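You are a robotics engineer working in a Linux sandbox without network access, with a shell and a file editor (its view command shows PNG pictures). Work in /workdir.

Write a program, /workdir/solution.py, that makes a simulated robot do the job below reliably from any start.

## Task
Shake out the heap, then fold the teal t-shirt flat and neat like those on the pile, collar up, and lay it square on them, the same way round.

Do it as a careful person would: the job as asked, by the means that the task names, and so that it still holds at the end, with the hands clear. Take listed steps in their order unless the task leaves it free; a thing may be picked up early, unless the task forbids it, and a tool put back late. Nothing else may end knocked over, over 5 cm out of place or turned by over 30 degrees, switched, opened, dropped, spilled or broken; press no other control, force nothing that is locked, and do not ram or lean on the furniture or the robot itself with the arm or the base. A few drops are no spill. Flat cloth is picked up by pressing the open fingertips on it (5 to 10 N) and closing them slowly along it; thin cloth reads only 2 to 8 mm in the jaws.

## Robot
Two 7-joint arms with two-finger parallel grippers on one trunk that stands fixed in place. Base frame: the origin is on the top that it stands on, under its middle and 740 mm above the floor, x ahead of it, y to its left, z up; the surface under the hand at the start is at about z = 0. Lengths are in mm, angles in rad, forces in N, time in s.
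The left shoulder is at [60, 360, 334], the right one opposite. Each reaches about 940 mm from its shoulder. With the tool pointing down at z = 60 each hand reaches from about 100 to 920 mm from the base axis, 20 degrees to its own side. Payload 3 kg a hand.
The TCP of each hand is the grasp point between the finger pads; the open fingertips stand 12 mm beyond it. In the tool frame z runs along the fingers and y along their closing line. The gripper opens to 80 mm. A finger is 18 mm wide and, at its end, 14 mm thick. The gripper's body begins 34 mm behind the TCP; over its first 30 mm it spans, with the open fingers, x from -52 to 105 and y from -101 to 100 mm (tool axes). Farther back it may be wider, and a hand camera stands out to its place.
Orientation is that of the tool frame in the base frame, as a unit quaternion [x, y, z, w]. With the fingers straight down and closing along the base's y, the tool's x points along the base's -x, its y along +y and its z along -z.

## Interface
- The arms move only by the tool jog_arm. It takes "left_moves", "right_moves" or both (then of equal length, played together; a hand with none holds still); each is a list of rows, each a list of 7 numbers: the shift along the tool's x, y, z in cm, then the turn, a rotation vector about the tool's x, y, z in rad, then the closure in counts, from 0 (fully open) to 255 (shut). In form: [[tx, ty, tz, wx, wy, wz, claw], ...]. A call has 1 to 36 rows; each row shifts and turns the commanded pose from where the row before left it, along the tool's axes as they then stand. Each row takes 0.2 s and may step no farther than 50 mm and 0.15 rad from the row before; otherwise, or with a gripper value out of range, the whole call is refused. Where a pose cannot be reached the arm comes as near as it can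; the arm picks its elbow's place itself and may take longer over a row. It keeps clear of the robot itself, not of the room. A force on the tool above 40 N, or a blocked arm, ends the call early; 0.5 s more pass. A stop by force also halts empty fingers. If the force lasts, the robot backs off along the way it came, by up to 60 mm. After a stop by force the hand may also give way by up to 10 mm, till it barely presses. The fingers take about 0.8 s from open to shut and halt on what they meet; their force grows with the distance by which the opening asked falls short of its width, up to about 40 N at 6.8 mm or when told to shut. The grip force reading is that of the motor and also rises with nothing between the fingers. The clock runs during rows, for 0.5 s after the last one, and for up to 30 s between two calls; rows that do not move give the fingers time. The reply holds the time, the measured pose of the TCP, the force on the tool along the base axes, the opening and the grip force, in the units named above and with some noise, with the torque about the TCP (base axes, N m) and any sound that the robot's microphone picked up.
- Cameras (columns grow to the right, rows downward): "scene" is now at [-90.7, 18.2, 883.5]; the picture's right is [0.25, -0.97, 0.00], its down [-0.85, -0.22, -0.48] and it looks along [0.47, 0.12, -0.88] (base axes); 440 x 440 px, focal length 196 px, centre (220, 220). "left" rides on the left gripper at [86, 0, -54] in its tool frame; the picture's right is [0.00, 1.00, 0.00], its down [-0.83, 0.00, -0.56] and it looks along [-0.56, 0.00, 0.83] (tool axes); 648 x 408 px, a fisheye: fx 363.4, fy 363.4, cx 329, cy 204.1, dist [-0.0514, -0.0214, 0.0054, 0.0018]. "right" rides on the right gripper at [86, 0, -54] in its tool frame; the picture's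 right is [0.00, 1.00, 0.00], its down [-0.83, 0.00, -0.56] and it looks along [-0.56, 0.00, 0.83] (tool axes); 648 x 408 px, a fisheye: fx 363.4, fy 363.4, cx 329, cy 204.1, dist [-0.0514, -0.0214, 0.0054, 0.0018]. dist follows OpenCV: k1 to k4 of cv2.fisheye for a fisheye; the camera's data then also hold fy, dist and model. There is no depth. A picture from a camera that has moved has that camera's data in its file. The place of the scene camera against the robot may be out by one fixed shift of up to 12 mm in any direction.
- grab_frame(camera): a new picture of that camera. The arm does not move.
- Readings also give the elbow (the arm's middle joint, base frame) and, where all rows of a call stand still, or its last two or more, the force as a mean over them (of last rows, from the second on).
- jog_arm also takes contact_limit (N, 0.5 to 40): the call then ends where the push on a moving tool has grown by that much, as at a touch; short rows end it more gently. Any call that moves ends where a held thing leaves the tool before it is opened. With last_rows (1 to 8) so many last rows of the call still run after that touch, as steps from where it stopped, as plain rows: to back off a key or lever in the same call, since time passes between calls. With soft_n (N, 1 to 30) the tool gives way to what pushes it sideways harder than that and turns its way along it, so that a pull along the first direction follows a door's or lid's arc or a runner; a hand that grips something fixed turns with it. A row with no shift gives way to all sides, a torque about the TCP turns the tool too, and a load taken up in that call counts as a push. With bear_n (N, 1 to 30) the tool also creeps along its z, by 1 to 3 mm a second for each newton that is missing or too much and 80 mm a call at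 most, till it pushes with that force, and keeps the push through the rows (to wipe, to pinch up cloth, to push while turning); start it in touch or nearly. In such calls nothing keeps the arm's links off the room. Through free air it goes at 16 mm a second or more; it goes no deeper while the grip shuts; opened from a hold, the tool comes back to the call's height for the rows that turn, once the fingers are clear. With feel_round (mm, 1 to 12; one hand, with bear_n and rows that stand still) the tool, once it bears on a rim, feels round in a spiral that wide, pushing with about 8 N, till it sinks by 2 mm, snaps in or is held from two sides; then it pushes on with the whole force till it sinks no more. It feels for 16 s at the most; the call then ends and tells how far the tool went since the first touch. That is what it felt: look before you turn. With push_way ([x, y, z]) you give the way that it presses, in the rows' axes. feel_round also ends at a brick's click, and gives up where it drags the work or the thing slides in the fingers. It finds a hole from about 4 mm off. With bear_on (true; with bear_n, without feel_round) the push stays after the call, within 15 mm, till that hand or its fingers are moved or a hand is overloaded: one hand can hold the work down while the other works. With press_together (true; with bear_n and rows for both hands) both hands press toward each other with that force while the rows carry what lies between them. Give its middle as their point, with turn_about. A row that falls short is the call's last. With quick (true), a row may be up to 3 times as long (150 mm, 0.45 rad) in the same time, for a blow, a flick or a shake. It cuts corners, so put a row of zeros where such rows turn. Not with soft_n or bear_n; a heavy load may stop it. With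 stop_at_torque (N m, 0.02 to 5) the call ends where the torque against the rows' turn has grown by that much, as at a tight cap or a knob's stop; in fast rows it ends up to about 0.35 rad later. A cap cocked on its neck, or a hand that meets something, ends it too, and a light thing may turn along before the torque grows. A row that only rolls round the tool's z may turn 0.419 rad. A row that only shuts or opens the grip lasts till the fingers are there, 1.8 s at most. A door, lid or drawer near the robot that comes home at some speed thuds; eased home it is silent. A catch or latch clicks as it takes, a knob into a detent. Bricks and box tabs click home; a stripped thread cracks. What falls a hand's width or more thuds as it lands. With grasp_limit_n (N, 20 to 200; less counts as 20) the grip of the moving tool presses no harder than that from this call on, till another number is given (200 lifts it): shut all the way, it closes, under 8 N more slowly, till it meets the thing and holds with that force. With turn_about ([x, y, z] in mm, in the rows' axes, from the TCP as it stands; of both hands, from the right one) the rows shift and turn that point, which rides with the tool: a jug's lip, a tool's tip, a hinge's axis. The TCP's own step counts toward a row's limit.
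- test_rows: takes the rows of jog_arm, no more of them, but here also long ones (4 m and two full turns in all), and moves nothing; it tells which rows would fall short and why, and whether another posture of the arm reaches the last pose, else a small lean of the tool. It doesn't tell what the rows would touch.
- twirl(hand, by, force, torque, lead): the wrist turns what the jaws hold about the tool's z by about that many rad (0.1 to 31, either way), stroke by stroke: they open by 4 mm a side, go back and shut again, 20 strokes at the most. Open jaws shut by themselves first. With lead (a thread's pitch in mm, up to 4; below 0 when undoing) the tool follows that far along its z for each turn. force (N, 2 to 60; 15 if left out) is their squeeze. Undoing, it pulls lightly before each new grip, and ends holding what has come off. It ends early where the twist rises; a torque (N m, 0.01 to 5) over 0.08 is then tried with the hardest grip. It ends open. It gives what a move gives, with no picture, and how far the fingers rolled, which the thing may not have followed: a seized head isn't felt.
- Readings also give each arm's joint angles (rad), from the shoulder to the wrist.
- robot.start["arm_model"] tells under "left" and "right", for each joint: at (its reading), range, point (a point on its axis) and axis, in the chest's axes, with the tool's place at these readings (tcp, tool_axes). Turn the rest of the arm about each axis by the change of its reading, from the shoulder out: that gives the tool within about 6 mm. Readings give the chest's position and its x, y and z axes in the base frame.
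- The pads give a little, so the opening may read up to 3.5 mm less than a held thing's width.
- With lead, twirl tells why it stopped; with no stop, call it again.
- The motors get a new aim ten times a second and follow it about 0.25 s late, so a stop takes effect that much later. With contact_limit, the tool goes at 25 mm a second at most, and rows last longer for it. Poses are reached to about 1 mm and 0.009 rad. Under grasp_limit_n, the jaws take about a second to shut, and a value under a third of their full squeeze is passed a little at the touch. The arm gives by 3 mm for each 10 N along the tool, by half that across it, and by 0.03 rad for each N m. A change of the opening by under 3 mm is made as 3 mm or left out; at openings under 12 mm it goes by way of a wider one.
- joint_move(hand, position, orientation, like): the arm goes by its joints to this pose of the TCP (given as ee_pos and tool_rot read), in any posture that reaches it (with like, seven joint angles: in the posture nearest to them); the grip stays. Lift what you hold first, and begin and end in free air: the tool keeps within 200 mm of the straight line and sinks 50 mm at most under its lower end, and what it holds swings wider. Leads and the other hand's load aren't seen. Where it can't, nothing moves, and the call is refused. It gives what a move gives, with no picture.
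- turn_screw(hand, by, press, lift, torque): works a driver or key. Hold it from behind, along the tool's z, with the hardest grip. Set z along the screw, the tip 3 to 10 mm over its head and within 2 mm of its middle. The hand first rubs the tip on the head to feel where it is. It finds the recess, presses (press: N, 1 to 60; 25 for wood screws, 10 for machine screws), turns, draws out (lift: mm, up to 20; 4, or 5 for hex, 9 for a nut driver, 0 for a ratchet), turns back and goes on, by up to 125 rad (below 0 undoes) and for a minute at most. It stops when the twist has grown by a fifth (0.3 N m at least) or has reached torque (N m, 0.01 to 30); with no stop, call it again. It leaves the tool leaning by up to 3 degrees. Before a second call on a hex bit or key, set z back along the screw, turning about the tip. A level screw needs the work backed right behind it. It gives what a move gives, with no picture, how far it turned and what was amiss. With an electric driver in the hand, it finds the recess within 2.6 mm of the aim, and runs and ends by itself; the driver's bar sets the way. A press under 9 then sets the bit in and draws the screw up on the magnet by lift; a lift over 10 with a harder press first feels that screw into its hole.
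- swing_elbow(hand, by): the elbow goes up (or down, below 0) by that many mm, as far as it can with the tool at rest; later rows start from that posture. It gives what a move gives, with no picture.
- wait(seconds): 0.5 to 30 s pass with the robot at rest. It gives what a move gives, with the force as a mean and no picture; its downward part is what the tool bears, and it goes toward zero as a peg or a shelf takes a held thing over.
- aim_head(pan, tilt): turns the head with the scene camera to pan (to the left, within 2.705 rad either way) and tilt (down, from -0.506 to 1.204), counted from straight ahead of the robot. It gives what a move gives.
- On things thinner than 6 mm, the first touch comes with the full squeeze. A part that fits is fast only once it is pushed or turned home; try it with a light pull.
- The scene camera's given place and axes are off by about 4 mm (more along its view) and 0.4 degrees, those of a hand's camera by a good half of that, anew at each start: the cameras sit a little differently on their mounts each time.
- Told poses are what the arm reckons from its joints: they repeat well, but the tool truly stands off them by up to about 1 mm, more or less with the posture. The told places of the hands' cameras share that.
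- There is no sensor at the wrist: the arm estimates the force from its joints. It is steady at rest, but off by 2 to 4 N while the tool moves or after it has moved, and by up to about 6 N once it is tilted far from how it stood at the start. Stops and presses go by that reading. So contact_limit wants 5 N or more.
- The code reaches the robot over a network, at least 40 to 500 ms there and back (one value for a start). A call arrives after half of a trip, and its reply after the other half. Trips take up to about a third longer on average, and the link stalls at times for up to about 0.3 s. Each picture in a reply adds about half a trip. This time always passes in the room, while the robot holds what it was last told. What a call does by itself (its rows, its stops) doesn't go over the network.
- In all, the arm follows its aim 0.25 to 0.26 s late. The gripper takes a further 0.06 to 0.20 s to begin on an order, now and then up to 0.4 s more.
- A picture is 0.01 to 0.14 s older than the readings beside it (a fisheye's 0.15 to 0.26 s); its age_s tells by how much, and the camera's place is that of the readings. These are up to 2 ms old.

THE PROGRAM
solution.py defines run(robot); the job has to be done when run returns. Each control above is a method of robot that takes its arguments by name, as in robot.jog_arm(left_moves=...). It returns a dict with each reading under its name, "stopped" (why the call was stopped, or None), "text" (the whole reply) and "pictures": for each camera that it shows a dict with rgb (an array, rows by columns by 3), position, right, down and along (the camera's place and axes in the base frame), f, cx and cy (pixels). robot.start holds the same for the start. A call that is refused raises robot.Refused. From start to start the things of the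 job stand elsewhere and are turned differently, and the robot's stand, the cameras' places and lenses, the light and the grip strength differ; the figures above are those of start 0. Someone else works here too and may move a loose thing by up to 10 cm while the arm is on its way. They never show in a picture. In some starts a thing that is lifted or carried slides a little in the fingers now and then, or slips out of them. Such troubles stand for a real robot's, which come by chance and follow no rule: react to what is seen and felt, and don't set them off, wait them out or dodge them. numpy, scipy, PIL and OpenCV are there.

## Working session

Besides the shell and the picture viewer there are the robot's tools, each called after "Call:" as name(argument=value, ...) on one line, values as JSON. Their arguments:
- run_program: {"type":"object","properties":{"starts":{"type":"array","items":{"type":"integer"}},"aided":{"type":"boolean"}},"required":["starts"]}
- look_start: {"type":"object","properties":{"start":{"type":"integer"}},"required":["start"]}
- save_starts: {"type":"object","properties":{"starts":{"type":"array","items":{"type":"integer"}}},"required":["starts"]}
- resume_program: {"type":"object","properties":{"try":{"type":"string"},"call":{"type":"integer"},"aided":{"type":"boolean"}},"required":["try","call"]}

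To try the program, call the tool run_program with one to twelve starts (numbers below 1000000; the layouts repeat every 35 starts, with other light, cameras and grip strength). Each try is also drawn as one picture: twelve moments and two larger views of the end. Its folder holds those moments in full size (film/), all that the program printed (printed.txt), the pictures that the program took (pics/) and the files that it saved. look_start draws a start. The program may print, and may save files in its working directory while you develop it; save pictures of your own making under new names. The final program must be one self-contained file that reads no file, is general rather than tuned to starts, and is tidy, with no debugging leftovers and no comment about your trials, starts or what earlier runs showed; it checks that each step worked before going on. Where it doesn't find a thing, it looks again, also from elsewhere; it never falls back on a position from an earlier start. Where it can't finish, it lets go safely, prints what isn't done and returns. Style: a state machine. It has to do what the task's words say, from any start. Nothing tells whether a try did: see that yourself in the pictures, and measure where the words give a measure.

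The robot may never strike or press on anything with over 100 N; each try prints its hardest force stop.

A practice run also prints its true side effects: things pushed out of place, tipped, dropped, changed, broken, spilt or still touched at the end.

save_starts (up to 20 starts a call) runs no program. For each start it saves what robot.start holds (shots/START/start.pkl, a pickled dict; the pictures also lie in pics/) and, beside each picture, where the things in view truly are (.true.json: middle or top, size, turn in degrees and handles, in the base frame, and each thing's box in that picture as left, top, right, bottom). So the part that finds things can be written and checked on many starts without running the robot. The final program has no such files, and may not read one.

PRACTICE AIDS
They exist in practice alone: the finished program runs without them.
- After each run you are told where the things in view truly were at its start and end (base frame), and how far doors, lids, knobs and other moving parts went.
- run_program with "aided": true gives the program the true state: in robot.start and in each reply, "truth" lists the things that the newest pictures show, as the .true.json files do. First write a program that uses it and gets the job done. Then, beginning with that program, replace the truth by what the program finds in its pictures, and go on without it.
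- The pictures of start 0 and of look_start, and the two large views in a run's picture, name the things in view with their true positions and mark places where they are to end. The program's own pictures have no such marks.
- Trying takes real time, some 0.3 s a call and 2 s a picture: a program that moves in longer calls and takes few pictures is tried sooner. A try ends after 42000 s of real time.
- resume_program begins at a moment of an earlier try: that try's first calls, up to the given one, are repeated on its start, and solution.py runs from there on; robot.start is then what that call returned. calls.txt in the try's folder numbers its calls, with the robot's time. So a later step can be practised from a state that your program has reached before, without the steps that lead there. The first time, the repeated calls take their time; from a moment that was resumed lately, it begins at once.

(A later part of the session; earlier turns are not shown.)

```bash
cd /workdir && wc -l src/*.py dev/*.py && cat src/a_head.py && cat src/d_arms.py
```

```text
    96 src/a_head.py
   201 src/b_vision.py
   147 src/c_model.py
   210 src/d_arms.py
   115 src/e_strokes.py
   646 src/f_job.py
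    32 dev/armdata.py
    87 dev/base.py
    58 dev/debug.py
     8 dev/ed.py
    14 dev/ends.py
    23 dev/exp.py
    27 dev/fartips.py
    15 dev/final.py
    30 dev/folds.py
    17 dev/geo.py
    27 dev/halves.py
    22 dev/hems.py
    30 dev/kin.py
    28 dev/lays.py
    22 dev/layview.py
    92 dev/mock.py
    19 dev/places.py
    22 dev/presses.py
    23 dev/seq.py
    13 dev/sleeves.py
    21 dev/spreads.py
    17 dev/spreadshow.py
    18 dev/spreadview.py
    14 dev/tauts.py
    22 dev/tight.py
    13 dev/tr.py
    24 dev/turnovers.py
    19 dev/view.py
  2172 total
"""Shake out the heaped t-shirt, fold it like those on the pile and lay it on them.

A state machine: each state makes one move with the cloth, looks at the result and
names the next state. Lengths are in mm, angles in rad, all in the base frame.
"""
import collections
import contextlib
import itertools

import cv2
import numpy as np
from scipy.spatial.transform import Rotation

HANDS = ("left", "right")
SIDE = {"left": 1, "right": -1}
OTHER = {"left": "right", "right": "left"}

# The shirt, lying flat. Its own frame starts in the middle of the hem and points to the collar.
BODY_WIDTH = 314
BODY_LENGTH = 432
COLLAR_WIDTH = 94
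ARMPIT = 250
CUFF = (325, 225)

# The pile and its board. The pile's frame starts in its middle and points from the collar to the fold.
PILE_SIZE = (222, 184)
PILE_TOP = 51
BOARD_SIZE = (300, 240)
BOARD_MIDDLE = (8, -4)

MOST_STEPS = 110
MOST_TROUBLES = 14


class Trouble(Exception):
    """A step did not go as planned."""


class FellShort(Trouble):
    """An arm could not follow its way."""


class Jolt(Trouble):
    """A move was stopped by what the hand felt."""


class OutOfReach(Trouble):
    """The arms have no good way to make a move."""


# ---------------------------------------------------------------- plane geometry

def heading(angle):
    return np.stack([np.cos(angle), np.sin(angle)], -1)


def bearing(v):
    return np.arctan2(v[..., 1], v[..., 0])


def norm(v):
    return np.linalg.norm(v, axis=-1)


def unit(v):
    return v / np.maximum(norm(v), 1e-9)[..., None]


def wrap(angle, period=2 * np.pi):
    return (angle + period / 2) % period - period / 2


def to_world(frame, along, across):
    """A frame is (x, y, angle); across counts to the left of its direction."""
    frame = np.asarray(frame, float)
    along, across = np.asarray(along)[..., None], np.asarray(across)[..., None]
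    return frame[..., :2] + along * heading(frame[..., 2]) + across * heading(frame[..., 2] + np.pi / 2)


def to_frame(frame, points):
    offset = np.asarray(points, float) - frame[:2]
    return np.stack([offset @ heading(frame[2]), offset @ heading(frame[2] + np.pi / 2)], -1)


def beside(frame, size, points):
    """How far points lie outside a rectangle of this size round the frame's origin."""
    return (abs(to_frame(frame, points[..., :2])) - np.divide(size, 2)).max(-1)


def slid(frame, distance):
    """The frame moved to its left, by one distance or by each of many."""
    return np.insert(to_world(frame, 0, distance), 2, frame[2], -1)


def board_under(pile):
    return np.r_[to_world(pile, *BOARD_MIDDLE), pile[2]]


# ---------------------------------------------------------------- moving the arms

PARKED = {hand: np.array([340, 540 * SIDE[hand], 380, 0.3 * SIDE[hand], 0, 0]) for hand in HANDS}
SHUT = 255
STIFF_WITHIN = 355


def claw_for(opening):
    return round(SHUT * (1 - opening / 80))


def route(hand, start, goal, bulge):
    """Poses from start to goal in a sweep round the shoulder, bulging (outward, upward) half way."""
    ends = np.array([start, goal], float)
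    offsets = ends[:, :2] - SHOULDER[hand][:2]
    ends[:, :2] = np.c_[norm(offsets), bearing(offsets)]
    share = np.linspace(0, 1, 13)[:, None]
    poses = ends[0] + share * (ends[1] - ends[0]) + 4 * share * (1 - share) * [bulge[0], 0, bulge[1], 0, 0, 0]
    poses[:, :2] = SHOULDER[hand][:2] + poses[:, :1] * heading(poses[:, 1])
    return poses


def padded(poses, before, after):
    return np.pad(poses, ((before, after), (0, 0)), "edge")


def raised(pose, by):
    return pose + np.multiply.outer(by, (0, 0, 1, 0, 0, 0))


def part(stops, start, end=None):
    return {hand: way[start:end] for hand, way in stops.items()}


class Arms:
    def __init__(self, robot, obstacle):
        self.robot, self.obstacle = robot, obstacle
        self.reading = robot.start
        self.pose = {hand: self.measured(hand) for hand in HANDS}
        self.claw = {hand: 0 for hand in HANDS}
        self.last_pinch = {}

    def measured(self, hand):
        place = np.array(self.reading[hand + "_ee_pos"], float)
        x, y, _ = Rotation.from_quat(self.reading[hand + "_tool_rot"]).as_matrix().T
        about = bearing(place - SHOULDER[hand]) + SIDE[hand] * self.reading[hand + "_joint angles"][6]
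        lean = np.arcsin(x[2])
        return np.r_[place, about + wrap(bearing(-x) - about), lean, np.arcsin(np.clip(-y[2] / np.cos(lean), -1, 1))]

    def holds(self, hand):
        return self.claw[hand] == SHUT and self.reading[hand + "_width"] > 0.7

    def check_hold(self, hands):
        for hand in hands:
            if not self.holds(hand):
                raise Trouble(f"the {hand} hand has no cloth")

    def play(self, paths, claws=None, **options):
        """Go through these poses, one a row, and check that the last is reached."""
        count = len(next(iter(paths.values())))
        moves = {}
        for hand, path in paths.items():
            poses = np.vstack([self.pose[hand], path])
            axes = tool_axes(poses)
            shifts = np.einsum("nij,nj->ni", axes[:-1], np.diff(poses[:, :3], axis=0)) / 10
            turns = Rotation.from_matrix(axes[:-1] @ axes[1:].swapaxes(1, 2)).as_rotvec()
            closures = np.broadcast_to(self.claw[hand] if claws is None else claws, count)
            moves[hand] = [[*map(float, row), int(closure)] for row, closure in zip(np.c_[shifts, turns], closures)]
        for first in range(0, count, 36):
            last = min(first + 36, count) - 1
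            self.reading = self.robot.jog_arm(**{hand + "_moves": moves[hand][first:last + 1] for hand in paths}, **options)
            astray = False
            for hand, path in paths.items():
                now = self.measured(hand)
                self.claw[hand] = moves[hand][last][6]
                self.pose[hand] = np.r_[now[:3], path[last][3:]]
                astray |= "bear_n" not in options and norm(now[:3] - path[last][:3]) > 15
                astray |= norm(wrap(now[3:] - path[last][3:])) > 0.07
            stop = self.reading["stopped"]
            if stop or astray:
                self.pose.update({hand: self.measured(hand) for hand in paths})
                if not stop:
                    raise FellShort("a hand fell short of its way")
                raise Jolt(stop) if "the tool" in stop else Trouble(stop)

    def stand(self, hands, claws, **options):
        self.play({hand: np.tile(self.pose[hand], (len(claws), 1)) for hand in hands}, claws, **options)

    def move(self, stops, claw=None, step=46.0, rest=0):
        """Go through way points at a steady pace, both hands in time with each other."""
        ways = np.array([np.vstack([self.pose[hand], way]) for hand, way in stops.items()])
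        legs = np.diff(ways, axis=1)
        rows = np.maximum(norm(legs[..., :3]) / step, abs(legs[..., 3:]).sum(-1) / 0.14).max(0)
        clock = np.r_[0, np.cumsum(rows + 1e-6)]
        ticks = np.linspace(0, clock[-1], int(np.ceil(clock[-1])) + 1)[1:]
        self.play({hand: padded(np.stack([np.interp(ticks, clock, column) for column in way.T], -1), 0, rest)
                   for hand, way in zip(stops, ways)}, claw)

    def travel(self, goals, claw=None):
        """Bring empty hands to these poses by a way that keeps the arms clear of each other."""
        routes = {}
        for hand in HANDS:
            start = self.pose[hand]
            if hand not in goals:
                routes[hand] = [start[None]]
                continue
            routes[hand] = [route(hand, start, goals[hand], bulge) for bulge in ((0, 0), (0, 70), (70, 40), (0, 220))]
            routes[hand].append(np.r_[route(hand, start, PARKED[hand], (0, 70)), route(hand, PARKED[hand], goals[hand], (0, 70))])
        best, best_score = None, -np.inf
        for left, right in itertools.product(routes["left"], routes["right"]):
            for waits in ((0, 0), (len(right), 0), (0, len(left))):
                total = max(len(left) + waits[0], len(right) + waits[1])
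                ways = {hand: padded(way, wait, total - wait - len(way)) for hand, way, wait in zip(HANDS, (left, right), waits)}
                (left_balls, left_slack), (right_balls, right_slack) = (arm_shape(h, ways[h], self.obstacle) for h in HANDS)
                slack = np.minimum(np.minimum(left_slack, right_slack), clearance(left_balls, right_balls))
                slack -= np.minimum(np.linspace(slack[0], slack[-1], total), ENOUGH) - ENOUGH
                length = np.max([norm(np.diff(way[:, :3], axis=0)) for way in ways.values()], 0).sum()
                score = min(slack.min(), ENOUGH - 1) - length / 60
                if score > best_score:
                    best, best_score = ways, score
        self.move({hand: best[hand] for hand in goals}, claw)

    def go_upright(self, hand, pose):
        """Go to a pose by the joints, ending with the elbow above the line from shoulder to wrist."""
        inward = -SIDE[hand] * bearing(pose[:2] - SHOULDER[hand][:2])
        like = [inward, 0.0, 0.0, 2.6, -0.1, 0.3, -twist_of(hand, pose)]
        try:
            self.reading = self.robot.joint_move(hand=hand, position=pose[:3].tolist(), like=[float(q) for q in like],
                                                 orientation=Rotation.from_matrix(tool_axes(pose).T).as_quat().tolist())
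        except self.robot.Refused:
            return
        self.pose[hand] = self.measured(hand)

    def straighten(self, hands):
        """The elbows wander sideways from move to move; set them upright again."""
        for hand in hands:
            if abs(self.reading[hand + "_joint angles"][2]) > 0.6:
                self.go_upright(hand, self.pose[hand])

    def approach(self, goals):
        """Bring empty hands to these poses; the last way to close quarters is made with upright elbows."""
        gap = goals["left"][:2] - goals["right"][:2] if len(goals) == 2 else np.array([np.inf, 0])
        if norm(gap) > 220:
            return self.travel(goals)
        self.travel({hand: goals[hand] + np.r_[40 * SIDE[hand] * unit(gap), 0, 0, 0, 0] for hand in HANDS})
        for hand in HANDS:
            self.go_upright(hand, goals[hand])
        self.move({hand: [goals[hand]] for hand in HANDS})

    def jerk(self, hands, depth):
        """Shake what these hands hold, down and up again."""
        with contextlib.suppress(FellShort):
            self.play({hand: raised(self.pose[hand], -depth * np.array([1, 0, 1, 0, 1, 0, 0, 0])) for hand in hands}, quick=True)

    def pull_taut(self, force):
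        """Draw the hands apart until the cloth between them pulls with this force."""
        line = unit(self.pose["left"][:3] - self.pose["right"][:3])
        for _ in range(5):
            if np.subtract(self.reading["right_force"], self.reading["left_force"]) @ line / 2 < force:
                with contextlib.suppress(FellShort):
                    self.move({hand: [self.pose[hand] + np.r_[10 * SIDE[hand] * line, 0, 0, 0]] for hand in HANDS})

    def push_of(self, hand):
        return self.reading[hand + "_force"][2]

    def bear_down(self, hands):
        for _ in range(3):
            with contextlib.suppress(Jolt):
                self.play({hand: np.tile(self.pose[hand], (6, 1)) for hand in hands}, bear_n=7)
            if min(map(self.push_of, hands)) > 4.5:
                break

    def edge_down(self, hands):
        """Press by small steps: near its shoulder an arm is so stiff that bearing down overshoots."""
        for _ in range(20):
            steps = {hand: 1.0 if self.push_of(hand) < 2 else 0.4 for hand in hands if self.push_of(hand) < 5}
            if steps:
                self.play({hand: raised(self.pose[hand], [-step]) for hand, step in steps.items()})

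    def pinch(self, stops, opening):
        """Come down on the cloth from the first way point toward the second, press and close along it."""
        claw = claw_for(opening)
        self.last_pinch = {hand: way[1] for hand, way in stops.items()}
        self.approach({hand: stops[hand][0] if hand in stops else PARKED[hand] for hand in HANDS if not self.holds(hand)})
        near = {hand: pose - np.r_[(5 + 6 * abs(pose[4])) * tool_axes(pose)[2], 0, 0, 0] for hand, pose in self.last_pinch.items()}
        with contextlib.suppress(Jolt):
            self.move({hand: pose[None] for hand, pose in near.items()}, claw, step=30.0)
        stiff = any(norm(pose[:2] - SHOULDER[hand][:2]) < STIFF_WITHIN for hand, pose in near.items())
        (self.edge_down if stiff else self.bear_down)(stops)
        try:
            self.stand(stops, [*np.linspace(claw, SHUT, 4), SHUT], **({} if stiff else {"bear_n": 7}))
        except Jolt:
            self.stand(stops, [SHUT] * 3)
        self.check_hold(stops)

    def let_go(self, stops, opening=28):
        """Open the fingers a little and leave by these way points, as far as the arms can."""
        self.stand(stops, [claw_for(opening)])
        with contextlib.suppress(FellShort):
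            self.move(stops, step=35.0)

    def release(self, hands):
        """From wherever they are: set down what these hands hold, open them and lift them clear."""
        laden = [hand for hand in hands if self.holds(hand) and self.pose[hand][2] > 200]
        if laden:
            with contextlib.suppress(Trouble):
                self.move({hand: raised(self.pose[hand], 150 - self.pose[hand][2])[None] for hand in laden})
        self.let_go({hand: raised(self.pose[hand], max(200 - self.pose[hand][2], 0))[None] for hand in hands}, 40)
```

```bash
cd /workdir && cat src/e_strokes.py
```

```text
# ---------------------------------------------------------------- strokes with the cloth
# Each takes an array of frames and gives, for each hand that it needs, the way points for every frame.

PRESS = 16       # height of the TCP when the fingertips just meet flat cloth
CLEAR = 110      # height at which a hand is clear of it
TAKEN_UP = 13    # by so much a crease comes out nearer than half way between pinch and landing
CUFF_SPAN = 420
PACKET_SIZE = (228, 180)
OPEN_SIDE = (0.0, BODY_WIDTH / 2)
FOLDED_SIDE = (0.015, 83)  # slope and half width at the hem: narrower there, as the lower half lies hidden


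def flip_stroke(frames, start, end, closing, land, parts):
    """Pinch at start, carry the cloth over in an arch to end and leave it there."""
    start, end, closing = to_world(frames, *start), to_world(frames, *end), frames[:, 2] + closing
    half = (end - start) / 2
    arch = [(start + half * (1 - np.cos(t)), PRESS + (land - PRESS) * t / np.pi + 0.65 * norm(half) * np.sin(t), closing)
            for t in np.linspace(0, np.pi, parts + 1)]
    beyond = end + 18 * unit(half)
    return stroke((start, CLEAR, closing), *arch, (beyond, land + 25, closing), (beyond, CLEAR, closing))


def side_strokes(frames, sign, corner, sleeve, wider=0, parts=3):
    """Fold one side in; corner and sleeve are (along, out to that side)."""
    strokes = []
    for (along, out), land in ((corner, 26), (sleeve, 32)):
        half_way = np.polyval(FOLDED_SIDE, along) + wider + TAKEN_UP
        strokes.append(flip_stroke(frames, (along, sign * out), (along, sign * (2 * half_way - out)), np.pi / 2, land, parts))
    return strokes


def side_turns(sign):
    return [(0, sign * np.pi / 4), (0, -sign * np.pi / 4)]


def half_strokes(frames, grips, crease, parts=4):
    """Fold the hem up about a crease; grips are (along, across)."""
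    return [flip_stroke(frames, (along, across), (2 * (crease - 8) - along, 1.06 * across), 0, 42, parts) for along, across in grips]


def lay_strokes(frames, grips, closing, lift, start, end):
    """Take two grips from where they are, let the cloth hang between them and lay it out.

    start and end are (along, height, half span) in the frames; the first grip ends on their right.
    """
    middle, line = np.mean(grips, 0), bearing(grips[0] - grips[1])
    turn = wrap(frames[:, 2] - np.pi / 2 - line)
    over = to_world(frames, start[0], 0)
    stops = [(middle + share * (over - middle), height, line + share * turn,
              (1 - share) * norm(grips[0] - grips[1]) / 2 + share * start[2], share * turn)
             for share, height in ((0.15, 0.4 * lift), (0.45, 0.85 * lift), (0.75, lift), (1, lift))]
    for share in (0, 0.33, 0.67, 1):
        along, height, span = np.add(start, share * np.subtract(end, start))
        stops.append((to_world(frames, along, 0), height, line + turn, span, turn))
    strokes = []
    for grip, angle, side in zip(grips, closing, (1, -1)):
        way = [(place + side * np.asarray(span)[..., None] * heading(across), height, angle + turned)
               for place, height, across, span, turned in stops]
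        away = way[-1][0] + 20 * np.sign(end[0] - start[0]) * heading(frames[:, 2])
        strokes.append(stroke((grip, CLEAR, angle), (grip, PRESS, angle), *way, (away, 50, angle + turn), (away, CLEAR, angle + turn)))
    return strokes


def turn_over_strokes(frames, grips, closing):
    """Hang the shirt from the left and right corner of its hem and lay it on its other face."""
    span = min(norm(grips[0] - grips[1]) + 15, BODY_WIDTH - 18) / 2
    return lay_strokes(frames, grips, [closing] * 2, 480, (BODY_LENGTH + 20, 440, span), (14, 22, span))


def hem_turns():
    return [(0, -np.pi / 4, np.pi / 2), (0, np.pi / 4, np.pi / 2)]


def carry_strokes(packets, piles, width=PACKET_SIZE[1]):
    """Hang the folded shirt from the corners of its fold and lay it on the pile, collar first.

    A packet's frame starts in the middle of its fold and points to its collar.
    """
    packets, piles = np.broadcast_arrays(packets, piles)
    length = PILE_SIZE[0]
    near, far = -length / 2 - 48, length / 2 - 18
    lifted = np.c_[to_world(packets, 170, 0), packets[:, 2]]
    over = np.c_[to_world(piles, near, 0), packets[:, 2] + wrap(piles[:, 2] - packets[:, 2])]
    piles = np.c_[piles[:, :2], over[:, 2]]
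    laying = ((near, length), ((near + far) / 2, 0.55 * length), (far - 20, 42), (far, 26), (far + 20, 51), (far + 20, 116))
    stops = [(packets, 10, CLEAR), (packets, 10, PRESS + 7), (packets, 60, 150),
             *((lifted + share * (over - lifted), 0, PILE_TOP + length + 50) for share in (0, 0.33, 0.67, 1)),
             *((piles, along, PILE_TOP + height) for along, height in laying)]
    return [stroke(*((to_world(frames, along, sign * (width / 2 - 18)), height, frames[:, 2]) for frames, along, height in stops))
            for sign in (1, -1)]


def push_poses(pile, distance, facing):
    """Slide the pile's board to its left (below 0: right) with both fingertips against its edge.

    The hand leans away from the pile; facing is 1 with its camera on the far side, else -1.
    """
    way = np.sign(distance)
    edge = BOARD_MIDDLE[1] - way * (BOARD_SIZE[1] / 2 + 10)
    stops = [(edge - 25 * way, 170), (edge - 25 * way, 30), (edge - 25 * way, 16.5), (edge + distance, 16.5),
             (edge + distance - 25 * way, 26), (edge + distance - 40 * way, 170)]
    yaw, lean = pile[2] + facing * way * np.pi / 2, -0.4 if facing > 0 else 0.55
    return np.array([[*to_world(pile, BOARD_MIDDLE[0], across), height, yaw, lean, 0] for across, height in stops])


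def best_push(pile, distance, hands):
    """The score, the hand and the poses of the best way to slide the board."""
    options = []
    for hand, facing, turns in itertools.product(hands, (1, -1), (-1, 0, 1)):
        poses = push_poses(pile, distance, facing) + (0, 0, 0, 2 * np.pi * turns, 0, 0)
        slack = arm_shape(hand, poses, lambda points: ENOUGH + points[..., 2])[1].min()
        options.append((min(slack, 15) + 2 * facing, hand, poses))
    return max(options, key=lambda option: option[0])
```

```bash
cd /workdir && sed -n 1,330p src/f_job.py
```

```text
# ---------------------------------------------------------------- the job
# Outlines of one half of the shirt: (along, across, how far that point has to lie inside the table's edge).

LINE_OUTLINE = [(10, 0, 20), (50, 90, 20), (180, 90, 0), (320, 60, 0)]
SPREAD_OUTLINE = [(0, 0, 35), (0, 160, 35), (150, 160, 0), (300, 215, -20), (330, 100, -20), (330, 0, -20)]
FLAT_OUTLINE = [(0, 0, 10), (0, 160, 15), (125, 160, -10), (ARMPIT, 195, -15), (*CUFF, -10), (380, 160, -30),
                (BODY_LENGTH, 50, -30), (BODY_LENGTH, 0, -30)]


class Job:
    def __init__(self, robot):
        self.robot = robot
        self.arms = Arms(robot, self.above_pile)
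        self.pile = None          # frame: its middle, pointing from the collar to the fold
        self.pile_print = None    # the middle of the print, in that frame
        self.home = None          # where the pile belongs, while its board is slid aside
        self.aside = 0            # how far the board is still to be slid to make room
        self.table = self.room = None
        self.places = None        # frames where the shirt can be folded, and their scores
        self.where = None         # about where the shirt is
        self.cloth = None         # the last look at it
        self.spread_at = None     # the frame at which it has just been spread
        self.frame = None         # its frame, once it lies flat
        self.folded = []          # the sides that are folded in
        self.packet = None        # frame and width of the folded shirt
        self.next_tip = None      # where to pick it up next, if that is known
        self.tip_way = 0.0        # the way in which the tip pointed that one hand holds
        self.counts = collections.Counter()
        self.shunned = []         # pinches after which something went wrong
        self.last_check = self.survey
        self.missing, self.trouble = "the shirt is not folded", "none"

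    # ------------------------------------------------------------ looking

    def above_pile(self, points):
        """How far points of a hand are clear of the table and the pile, counted double."""
        if self.pile is None:
            return 2 * points[..., 2]
        return 2 * np.maximum(beside(self.pile, PILE_SIZE, points), points[..., 2] - PILE_TOP + 4)

    def room_at(self, points):
        return self.table.sample(self.room, points)

    def photograph(self, centre, height):
        """A picture from above a place, by a hand that holds nothing."""
        arms, options = self.arms, []
        free = [hand for hand in HANDS if not arms.holds(hand)]
        for hand, yaw, lower, aside, back in itertools.product(free, (0, 0.4, -0.4), (0, 60, 120), (0, 80, 160), (0, 100)):
            pose = np.array([centre[0] + 25 - back, centre[1] + aside * SIDE[hand], height - lower, yaw, 0.45 - back / height, 0])
            pose[:3] -= CAMERA_MOUNT @ tool_axes(pose)
            other = OTHER[hand]
            balls, slack = arm_shape(hand, pose, self.above_pile)
            others, _ = arm_shape(other, PARKED[other] if other in free else arms.pose[other], self.above_pile)
            cost = 10 * abs(yaw) + (lower + aside + 2 * back) / 8 + norm(pose[:3] - arms.pose[hand][:3]) / 200
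            options.append((min(slack, clearance(balls, others), ENOUGH) - cost, hand, pose))
        _, hand, pose = max(options, key=lambda option: option[0])
        with contextlib.suppress(FellShort):
            arms.travel({h: pose if h == hand else PARKED[h] for h in free}, claw=0)
        if len(free) == 2:
            arms.straighten(free)
        return self.robot.grab_frame(camera=hand)["pictures"][hand]

    def overview(self):
        """The whole table in the scene camera, with the arms out of the way."""
        self.arms.travel(PARKED, claw=0)
        self.robot.aim_head(pan=0.0, tilt=0.95)
        return [self.robot.grab_frame(camera="scene")["pictures"]["scene"]]

    def shirt_in(self, cameras, centre, reach, step=2.0):
        """The largest piece of teal that is not the pile, or None."""
        plan = Plan(cameras, centre, reach, 5.0, step)
        corners = box(self.pile, *np.add(PILE_SIZE, 24))
        hidden = [corners]
        for camera in cameras:
            eye = np.asarray(camera["position"])
            hidden.append(eye[:2] + (corners - eye[:2]) * (eye[2] - 5) / (eye[2] - PILE_TOP))
        pile = plan.inside(cv2.convexHull(np.vstack(hidden).astype(np.float32))[:, 0])
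        blobs = plan.blobs(plan.teal & ~pile & (self.room_at(plan.points) > -150), 2500)
        return Cloth(plan, blobs[0]) if blobs else None

    def look(self, height=600, whole=True):
        """Look at the shirt; again from elsewhere if it is not, or not wholly, in the picture."""
        cameras, centre = [], self.where
        for _ in range(3):
            cameras.append(self.photograph(centre, height))
            cloth = self.shirt_in(cameras, self.where, 430)
            if cloth is None:
                if not whole:
                    break
                afar = self.shirt_in(self.overview(), (400, 0), 800, 5.0)
                if afar is None:
                    break
                cameras, centre, self.where = [], afar.middle, afar.middle
                continue
            cut = cloth.mask & cloth.plan.grown(~cloth.plan.seen, 6)
            if not whole or not cut.any():
                break
            centre = (cloth.middle + cloth.plan.points[cut].mean(0)) / 2
        if cloth is None:
            raise Trouble("the shirt is not to be seen")
        self.cloth, self.where = cloth, (cloth.outline.min(0) + cloth.outline.max(0)) / 2
        return cloth

    def look_at_pile(self, near, top):
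        """The outline of the pile nearest to a place and the middle of the print on it, or None."""
        camera = self.photograph(near, 450)
        plan = Plan([camera], near, 300, top - 12, 1.5)
        blobs = [plan.hull(blob) for blob in plan.blobs(plan.teal, 12000)]
        blob = min(blobs, key=lambda blob: norm(plan.points[blob].mean(0) - near), default=None)
        if blob is None or plan.area(plan.print_on(blob)) < 1500:
            return None
        return plan.outline(blob), plan.points[plan.print_on(blob)].mean(0)

    def find_pile(self, near):
        """Measure the pile, if it is about there and nothing lies on it; tell whether it was."""
        for _ in range(2):
            sight = self.look_at_pile(near, PILE_TOP)
            if sight is None:
                return False
            outline, gears = sight
            near = outline.mean(0)
            frame, *size = fit_box(outline, bearing(gears - near))
            if abs(np.subtract(size, PILE_SIZE)).max() < 15:
                self.pile, self.pile_print = frame, to_frame(frame, gears)
                return True
        return False

    # ------------------------------------------------------------ choosing places and hands

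    def fit(self, frames, outline):
        """About 0 for frames at which an outline lies well on the table and clear of the pile, else less."""
        outline = np.r_[outline, np.add(outline[1:], outline[:-1]) / 2]
        along, across, margin = np.r_[outline, outline * (1, -1, 1)].T
        points = to_world(frames[:, None], along, across)
        inner = to_world(frames[:, None], along, across / 3)
        room = np.minimum(self.room_at(points) - margin, beside(self.pile, PILE_SIZE, np.array([points, inner])).min(0) - 35)
        return (np.minimum(room.min(-1), 0) + 0.8 * np.minimum(room - 30, 0).mean(-1)
                - 0.03 * norm(points.mean(1) - (420, 0)))

    def choose(self, paths, bonus=0, least=-15, **options):
        """The best candidate among strokes, as its number and the poses of the hands that take part."""
        scores, poses = best_hold(paths, self.above_pile, shunned=self.shunned, **options)
        best = np.argmax(scores + bonus)
        if scores[best] < least:
            raise OutOfReach("the arms cannot reach")
        return best, {hand: way[best] for hand, way in poses.items() if not np.isnan(way[best]).any()}

    def shift_needed(self, packet=None):
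        """How far to its right the pile has to be slid for both hands to lay the shirt on it."""
        shifts = np.r_[0, np.arange(40, 360, 20)]
        piles = slid(self.pile, -shifts)
        paths = [path[:, 6:] for path in carry_strokes(piles, piles)]
        scores, _ = best_hold(paths, lambda points: 2 * points[..., 2], hands=HANDS)
        if packet is not None:
            gaps = np.minimum.accumulate([beside(board_under(pile), BOARD_SIZE, packet).min() for pile in piles])
            scores[1:][gaps[1:] < 8] = -np.inf
        return shifts[np.argmax(np.minimum(scores, 18) - 0.04 * shifts - 6 * (shifts > 0))]

    def folding_slack(self, frames):
        """How well the arms reach every fold of a shirt that lies flat at these frames."""
        length, width = PACKET_SIZE
        fold = BODY_LENGTH - length
        pile = slid(self.pile, -self.shift_needed())
        carry = carry_strokes(np.c_[to_world(frames, fold, 0), frames[:, 2]], pile)
        packet = to_world(frames[:, None], np.linspace(fold, BODY_LENGTH, 5).repeat(2), np.tile((0.5, -0.5), 5) * width)
        scores = [np.minimum(2 * beside(board_under(pile), BOARD_SIZE, packet).min(-1) - 40, ENOUGH),
                  best_hold([path[:, 1:8] for path in carry], self.above_pile, hands=HANDS)[0],
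                  best_hold(half_strokes(frames, [(10, 66), (10, -66)], fold), self.above_pile)[0] + 8]
        for sign in (1, -1):
            scores.append(best_hold(side_strokes(frames, sign, (14, 146), (330, 205)), self.above_pile, side_turns(sign))[0])
        return np.min(scores, 0) + 0.05 * (np.sum(scores, 0) - len(scores) * ENOUGH)

    def hem_slack(self, frames):
        """How well the arms can lay a shirt out by its hem at these frames."""
        stops = ((BODY_LENGTH + 20, 480), (230, 230), (14, 22))
        paths = [stroke(*[(to_world(frames, along, across), height, frames[:, 2]) for along, height in stops])
                 for across in (146, -146)]
        return best_hold(paths, self.above_pile)[0]

    def find_places(self):
        """Where the shirt can be laid flat so that every fold is in reach."""
        frames, scores = search(lambda frames: self.fit(frames, FLAT_OUTLINE) - 8 * abs(frames[:, 2] - self.pile[2]),
                                lambda frames: np.minimum(self.hem_slack(frames), self.folding_slack(frames)),
                                self.pile[2] + np.radians(np.arange(-90, 91, 10)))
        good = scores > scores[0] - 12
        self.places = frames[good], scores[good]
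        return scores[0]

    def room_wanted(self):
        """How far to its left the board should be slid first, where the table is too tight for folding."""
        pile, shift = self.pile, 0
        score = self.find_places()
        for farther in range(10, 210, 10):
            aside = slid(pile, farther)
            if self.room_at(box(aside, *PILE_SIZE)).min() < -15 or best_push(aside, -farther, HANDS)[0] < -15:
                break
            shift = farther
        if score > -8 or shift < 40:
            return 0
        places, self.pile = self.places, slid(pile, shift)
        gain = self.find_places() - score
        self.places, self.pile = places, pile
        return shift if gain > 8 else 0

    def hem_corner(self, sign):
        """Where to pinch the hem's corner on one side, in the shirt's frame."""
        local = to_frame(self.frame, self.cloth.outline)
        local = local[local[:, 0] < 120]
        return local[np.argmax(sign * local[:, 1] - local[:, 0])] + (4, -14 * sign)

    def edges(self, sign, along):
        return self.cloth.side(self.frame, sign, along)

    def too_wide(self, sign):
        """By how much a folded side lies too far out, at places along the part that will be on top."""
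        along = np.arange(170, 370, 10)
        return self.edges(sign, along) - np.polyval(FOLDED_SIDE, along)

    # ------------------------------------------------------------ moves that several states share

    def lay(self, stops, hanging, step=46.0):
        """Lift the cloth by the first way points until it hangs still, lay it out and let go."""
        self.arms.move(part(stops, 0, hanging), step=step, rest=3)
        self.arms.check_hold(stops)
        self.arms.move(part(stops, hanging, -2), step=step)
        self.arms.check_hold(stops)
        self.arms.let_go(part(stops, -2))

    def flip(self, stops, opening):
        self.arms.pinch(stops, opening)
        self.arms.move(part(stops, 2, -2), step=32.0)
        self.arms.check_hold(stops)
        self.arms.let_go(part(stops, -2))

    def slide_board(self, distance):
        """Push the pile's board to its left (below 0: right) with a free hand."""
        arms = self.arms
        free = [hand for hand in HANDS if not arms.holds(hand)]
        score, hand, poses = best_push(self.pile, distance, free)
        if score < -40:
            raise OutOfReach("the pile's board is out of reach")
        arms.travel({h: poses[0] if h == hand else PARKED[h] for h in free}, claw=0)
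        arms.move({hand: poses[1:2]}, step=30.0)
        arms.move({hand: poses[2:3]}, step=6.0)
        if self.home is None:
            self.home = self.pile
        arms.move({hand: poses[3:4]}, step=12.0, rest=1)
        self.pile = slid(self.pile, distance)
        arms.move({hand: poses[4:]}, step=25.0)

    def hold_high(self, hand, place):
        """Let the shirt hang free from one hand, as near above a place as the arm likes."""
        held = self.arms.pose[hand]
        places = place + np.array(list(itertools.product((0, 60, -60), repeat=2)))
        closing = held[3] + np.pi / 2 + bearing(places - SHOULDER[hand][:2]) - bearing(held[:2] - SHOULDER[hand][:2])
        path = stroke((held[:2], held[2] + 200, held[3] + np.pi / 2), (held[:2], 520, held[3] + np.pi / 2), (places, 560, closing))
        self.arms.move(self.choose([path], -0.1 * norm(places - place), -60, hands=[hand], held=self.arms.pose)[1])
        self.arms.check_hold([hand])

    # ------------------------------------------------------------ states: shaking out

    def survey(self):
        """Find the pile, the heap and the free part of the table."""
        self.table = plan = Plan(self.overview(), (400, 0), 800, 0.0, 5.0)
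        blobs = [blob for blob in plan.blobs(plan.teal, 8000) if 100 < plan.points[blob].mean(0)[0] < 800][:2]
        blobs.sort(key=lambda blob: -plan.area(plan.print_on(plan.hull(blob))))
        for pile, heap in itertools.permutations(blobs, 2):
            if self.find_pile(plan.points[pile].mean(0)):
                self.where = plan.points[heap].mean(0)
                self.room = find_room(plan, heap, beside(board_under(self.pile), BOARD_SIZE, plan.points) < 5)
                self.aside = self.room_wanted()
                return self.pick_up
        raise Trouble("the heap and the pile are not both to be seen")

    def pick_up(self):
        """Pinch the tip that sticks out farthest."""
        self.last_check = self.pick_up
        cloth = self.look()
        reach = norm(cloth.outline - cloth.middle) + np.minimum(self.room_at(cloth.outline), 0)
        if self.next_tip is not None:
            reach += 100 * (norm(cloth.outline - self.next_tip) < 60)
            self.next_tip = None
        hand = "right" if self.pile[1] > 0 else "left"
        for _ in range(4):
            tip, way = cloth.tip(reach)
            grip = (tip - 22 * way)[None]
            path = stroke((grip, 170, bearing(way)), (grip, PRESS, bearing(way)), (grip, 330, bearing(way)))
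            for hands in ([hand], [OTHER[hand]]):
                with contextlib.suppress(OutOfReach):
                    self.arms.pinch(self.choose([path], least=0, turns=[(0, 0.5, -0.5)], hands=hands)[1], 40)
                    self.tip_way = bearing(way)
                    return self.make_room if self.aside else self.shake
            reach[norm(cloth.outline - tip) < 60] = -np.inf
        raise OutOfReach("no tip of the shirt is in reach")

    def make_room(self):
        """Hold the shirt up with one hand and slide the pile's board out of the way with the other."""
        arms = self.arms
        hand = next(hand for hand in HANDS if arms.holds(hand))
        yaw, distance, self.aside = arms.pose[hand][3], self.aside, 0
        self.hold_high(hand, to_world(self.pile, 0, -460))
        self.tip_way += arms.pose[hand][3] - yaw
        self.slide_board(distance)
        self.find_pile(self.pile[:2])
        self.find_places()
        return self.shake

    def shake(self):
        """Shake the shirt out from one hand and draw it along the table, so that its far tip shows."""
        arms = self.arms
        self.counts["regrips"] = 0
        hand = next(hand for hand in HANDS if arms.holds(hand))
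        held = arms.pose[hand]
        closing = self.tip_way + wrap(held[3] + np.pi / 2 - self.tip_way, np.pi)

        def draw(frames):
            along = closing + wrap(frames[:, 2] + np.pi - closing)
            return stroke((held[:2], max(held[2], 250), closing), (frames[:, :2], 610, along), (frames[:, :2], 480, along),
                          (to_world(frames, 200, 0), 305, along), (to_world(frames, 400, 0), 130, along))

        def arms_for(frames):
            line = draw(frames)
            tip = stroke(*[(to_world(frames, 60, across), PRESS, frames[:, 2]) for across in (0, -80, 0, 80, 0)])
            drawn = best_hold([line], self.above_pile, hands=[hand], held=arms.pose)[0]
            met = best_hold([line[:, [-1] * 5], tip], self.above_pile, [[0], (0, 0.6, -0.6)], [hand, OTHER[hand]])[0]
            return np.minimum(drawn, met) - 8 * abs(wrap(frames[:, 2] - SIDE[hand] * np.pi / 2))

        self.last_check = self.pick_up
```

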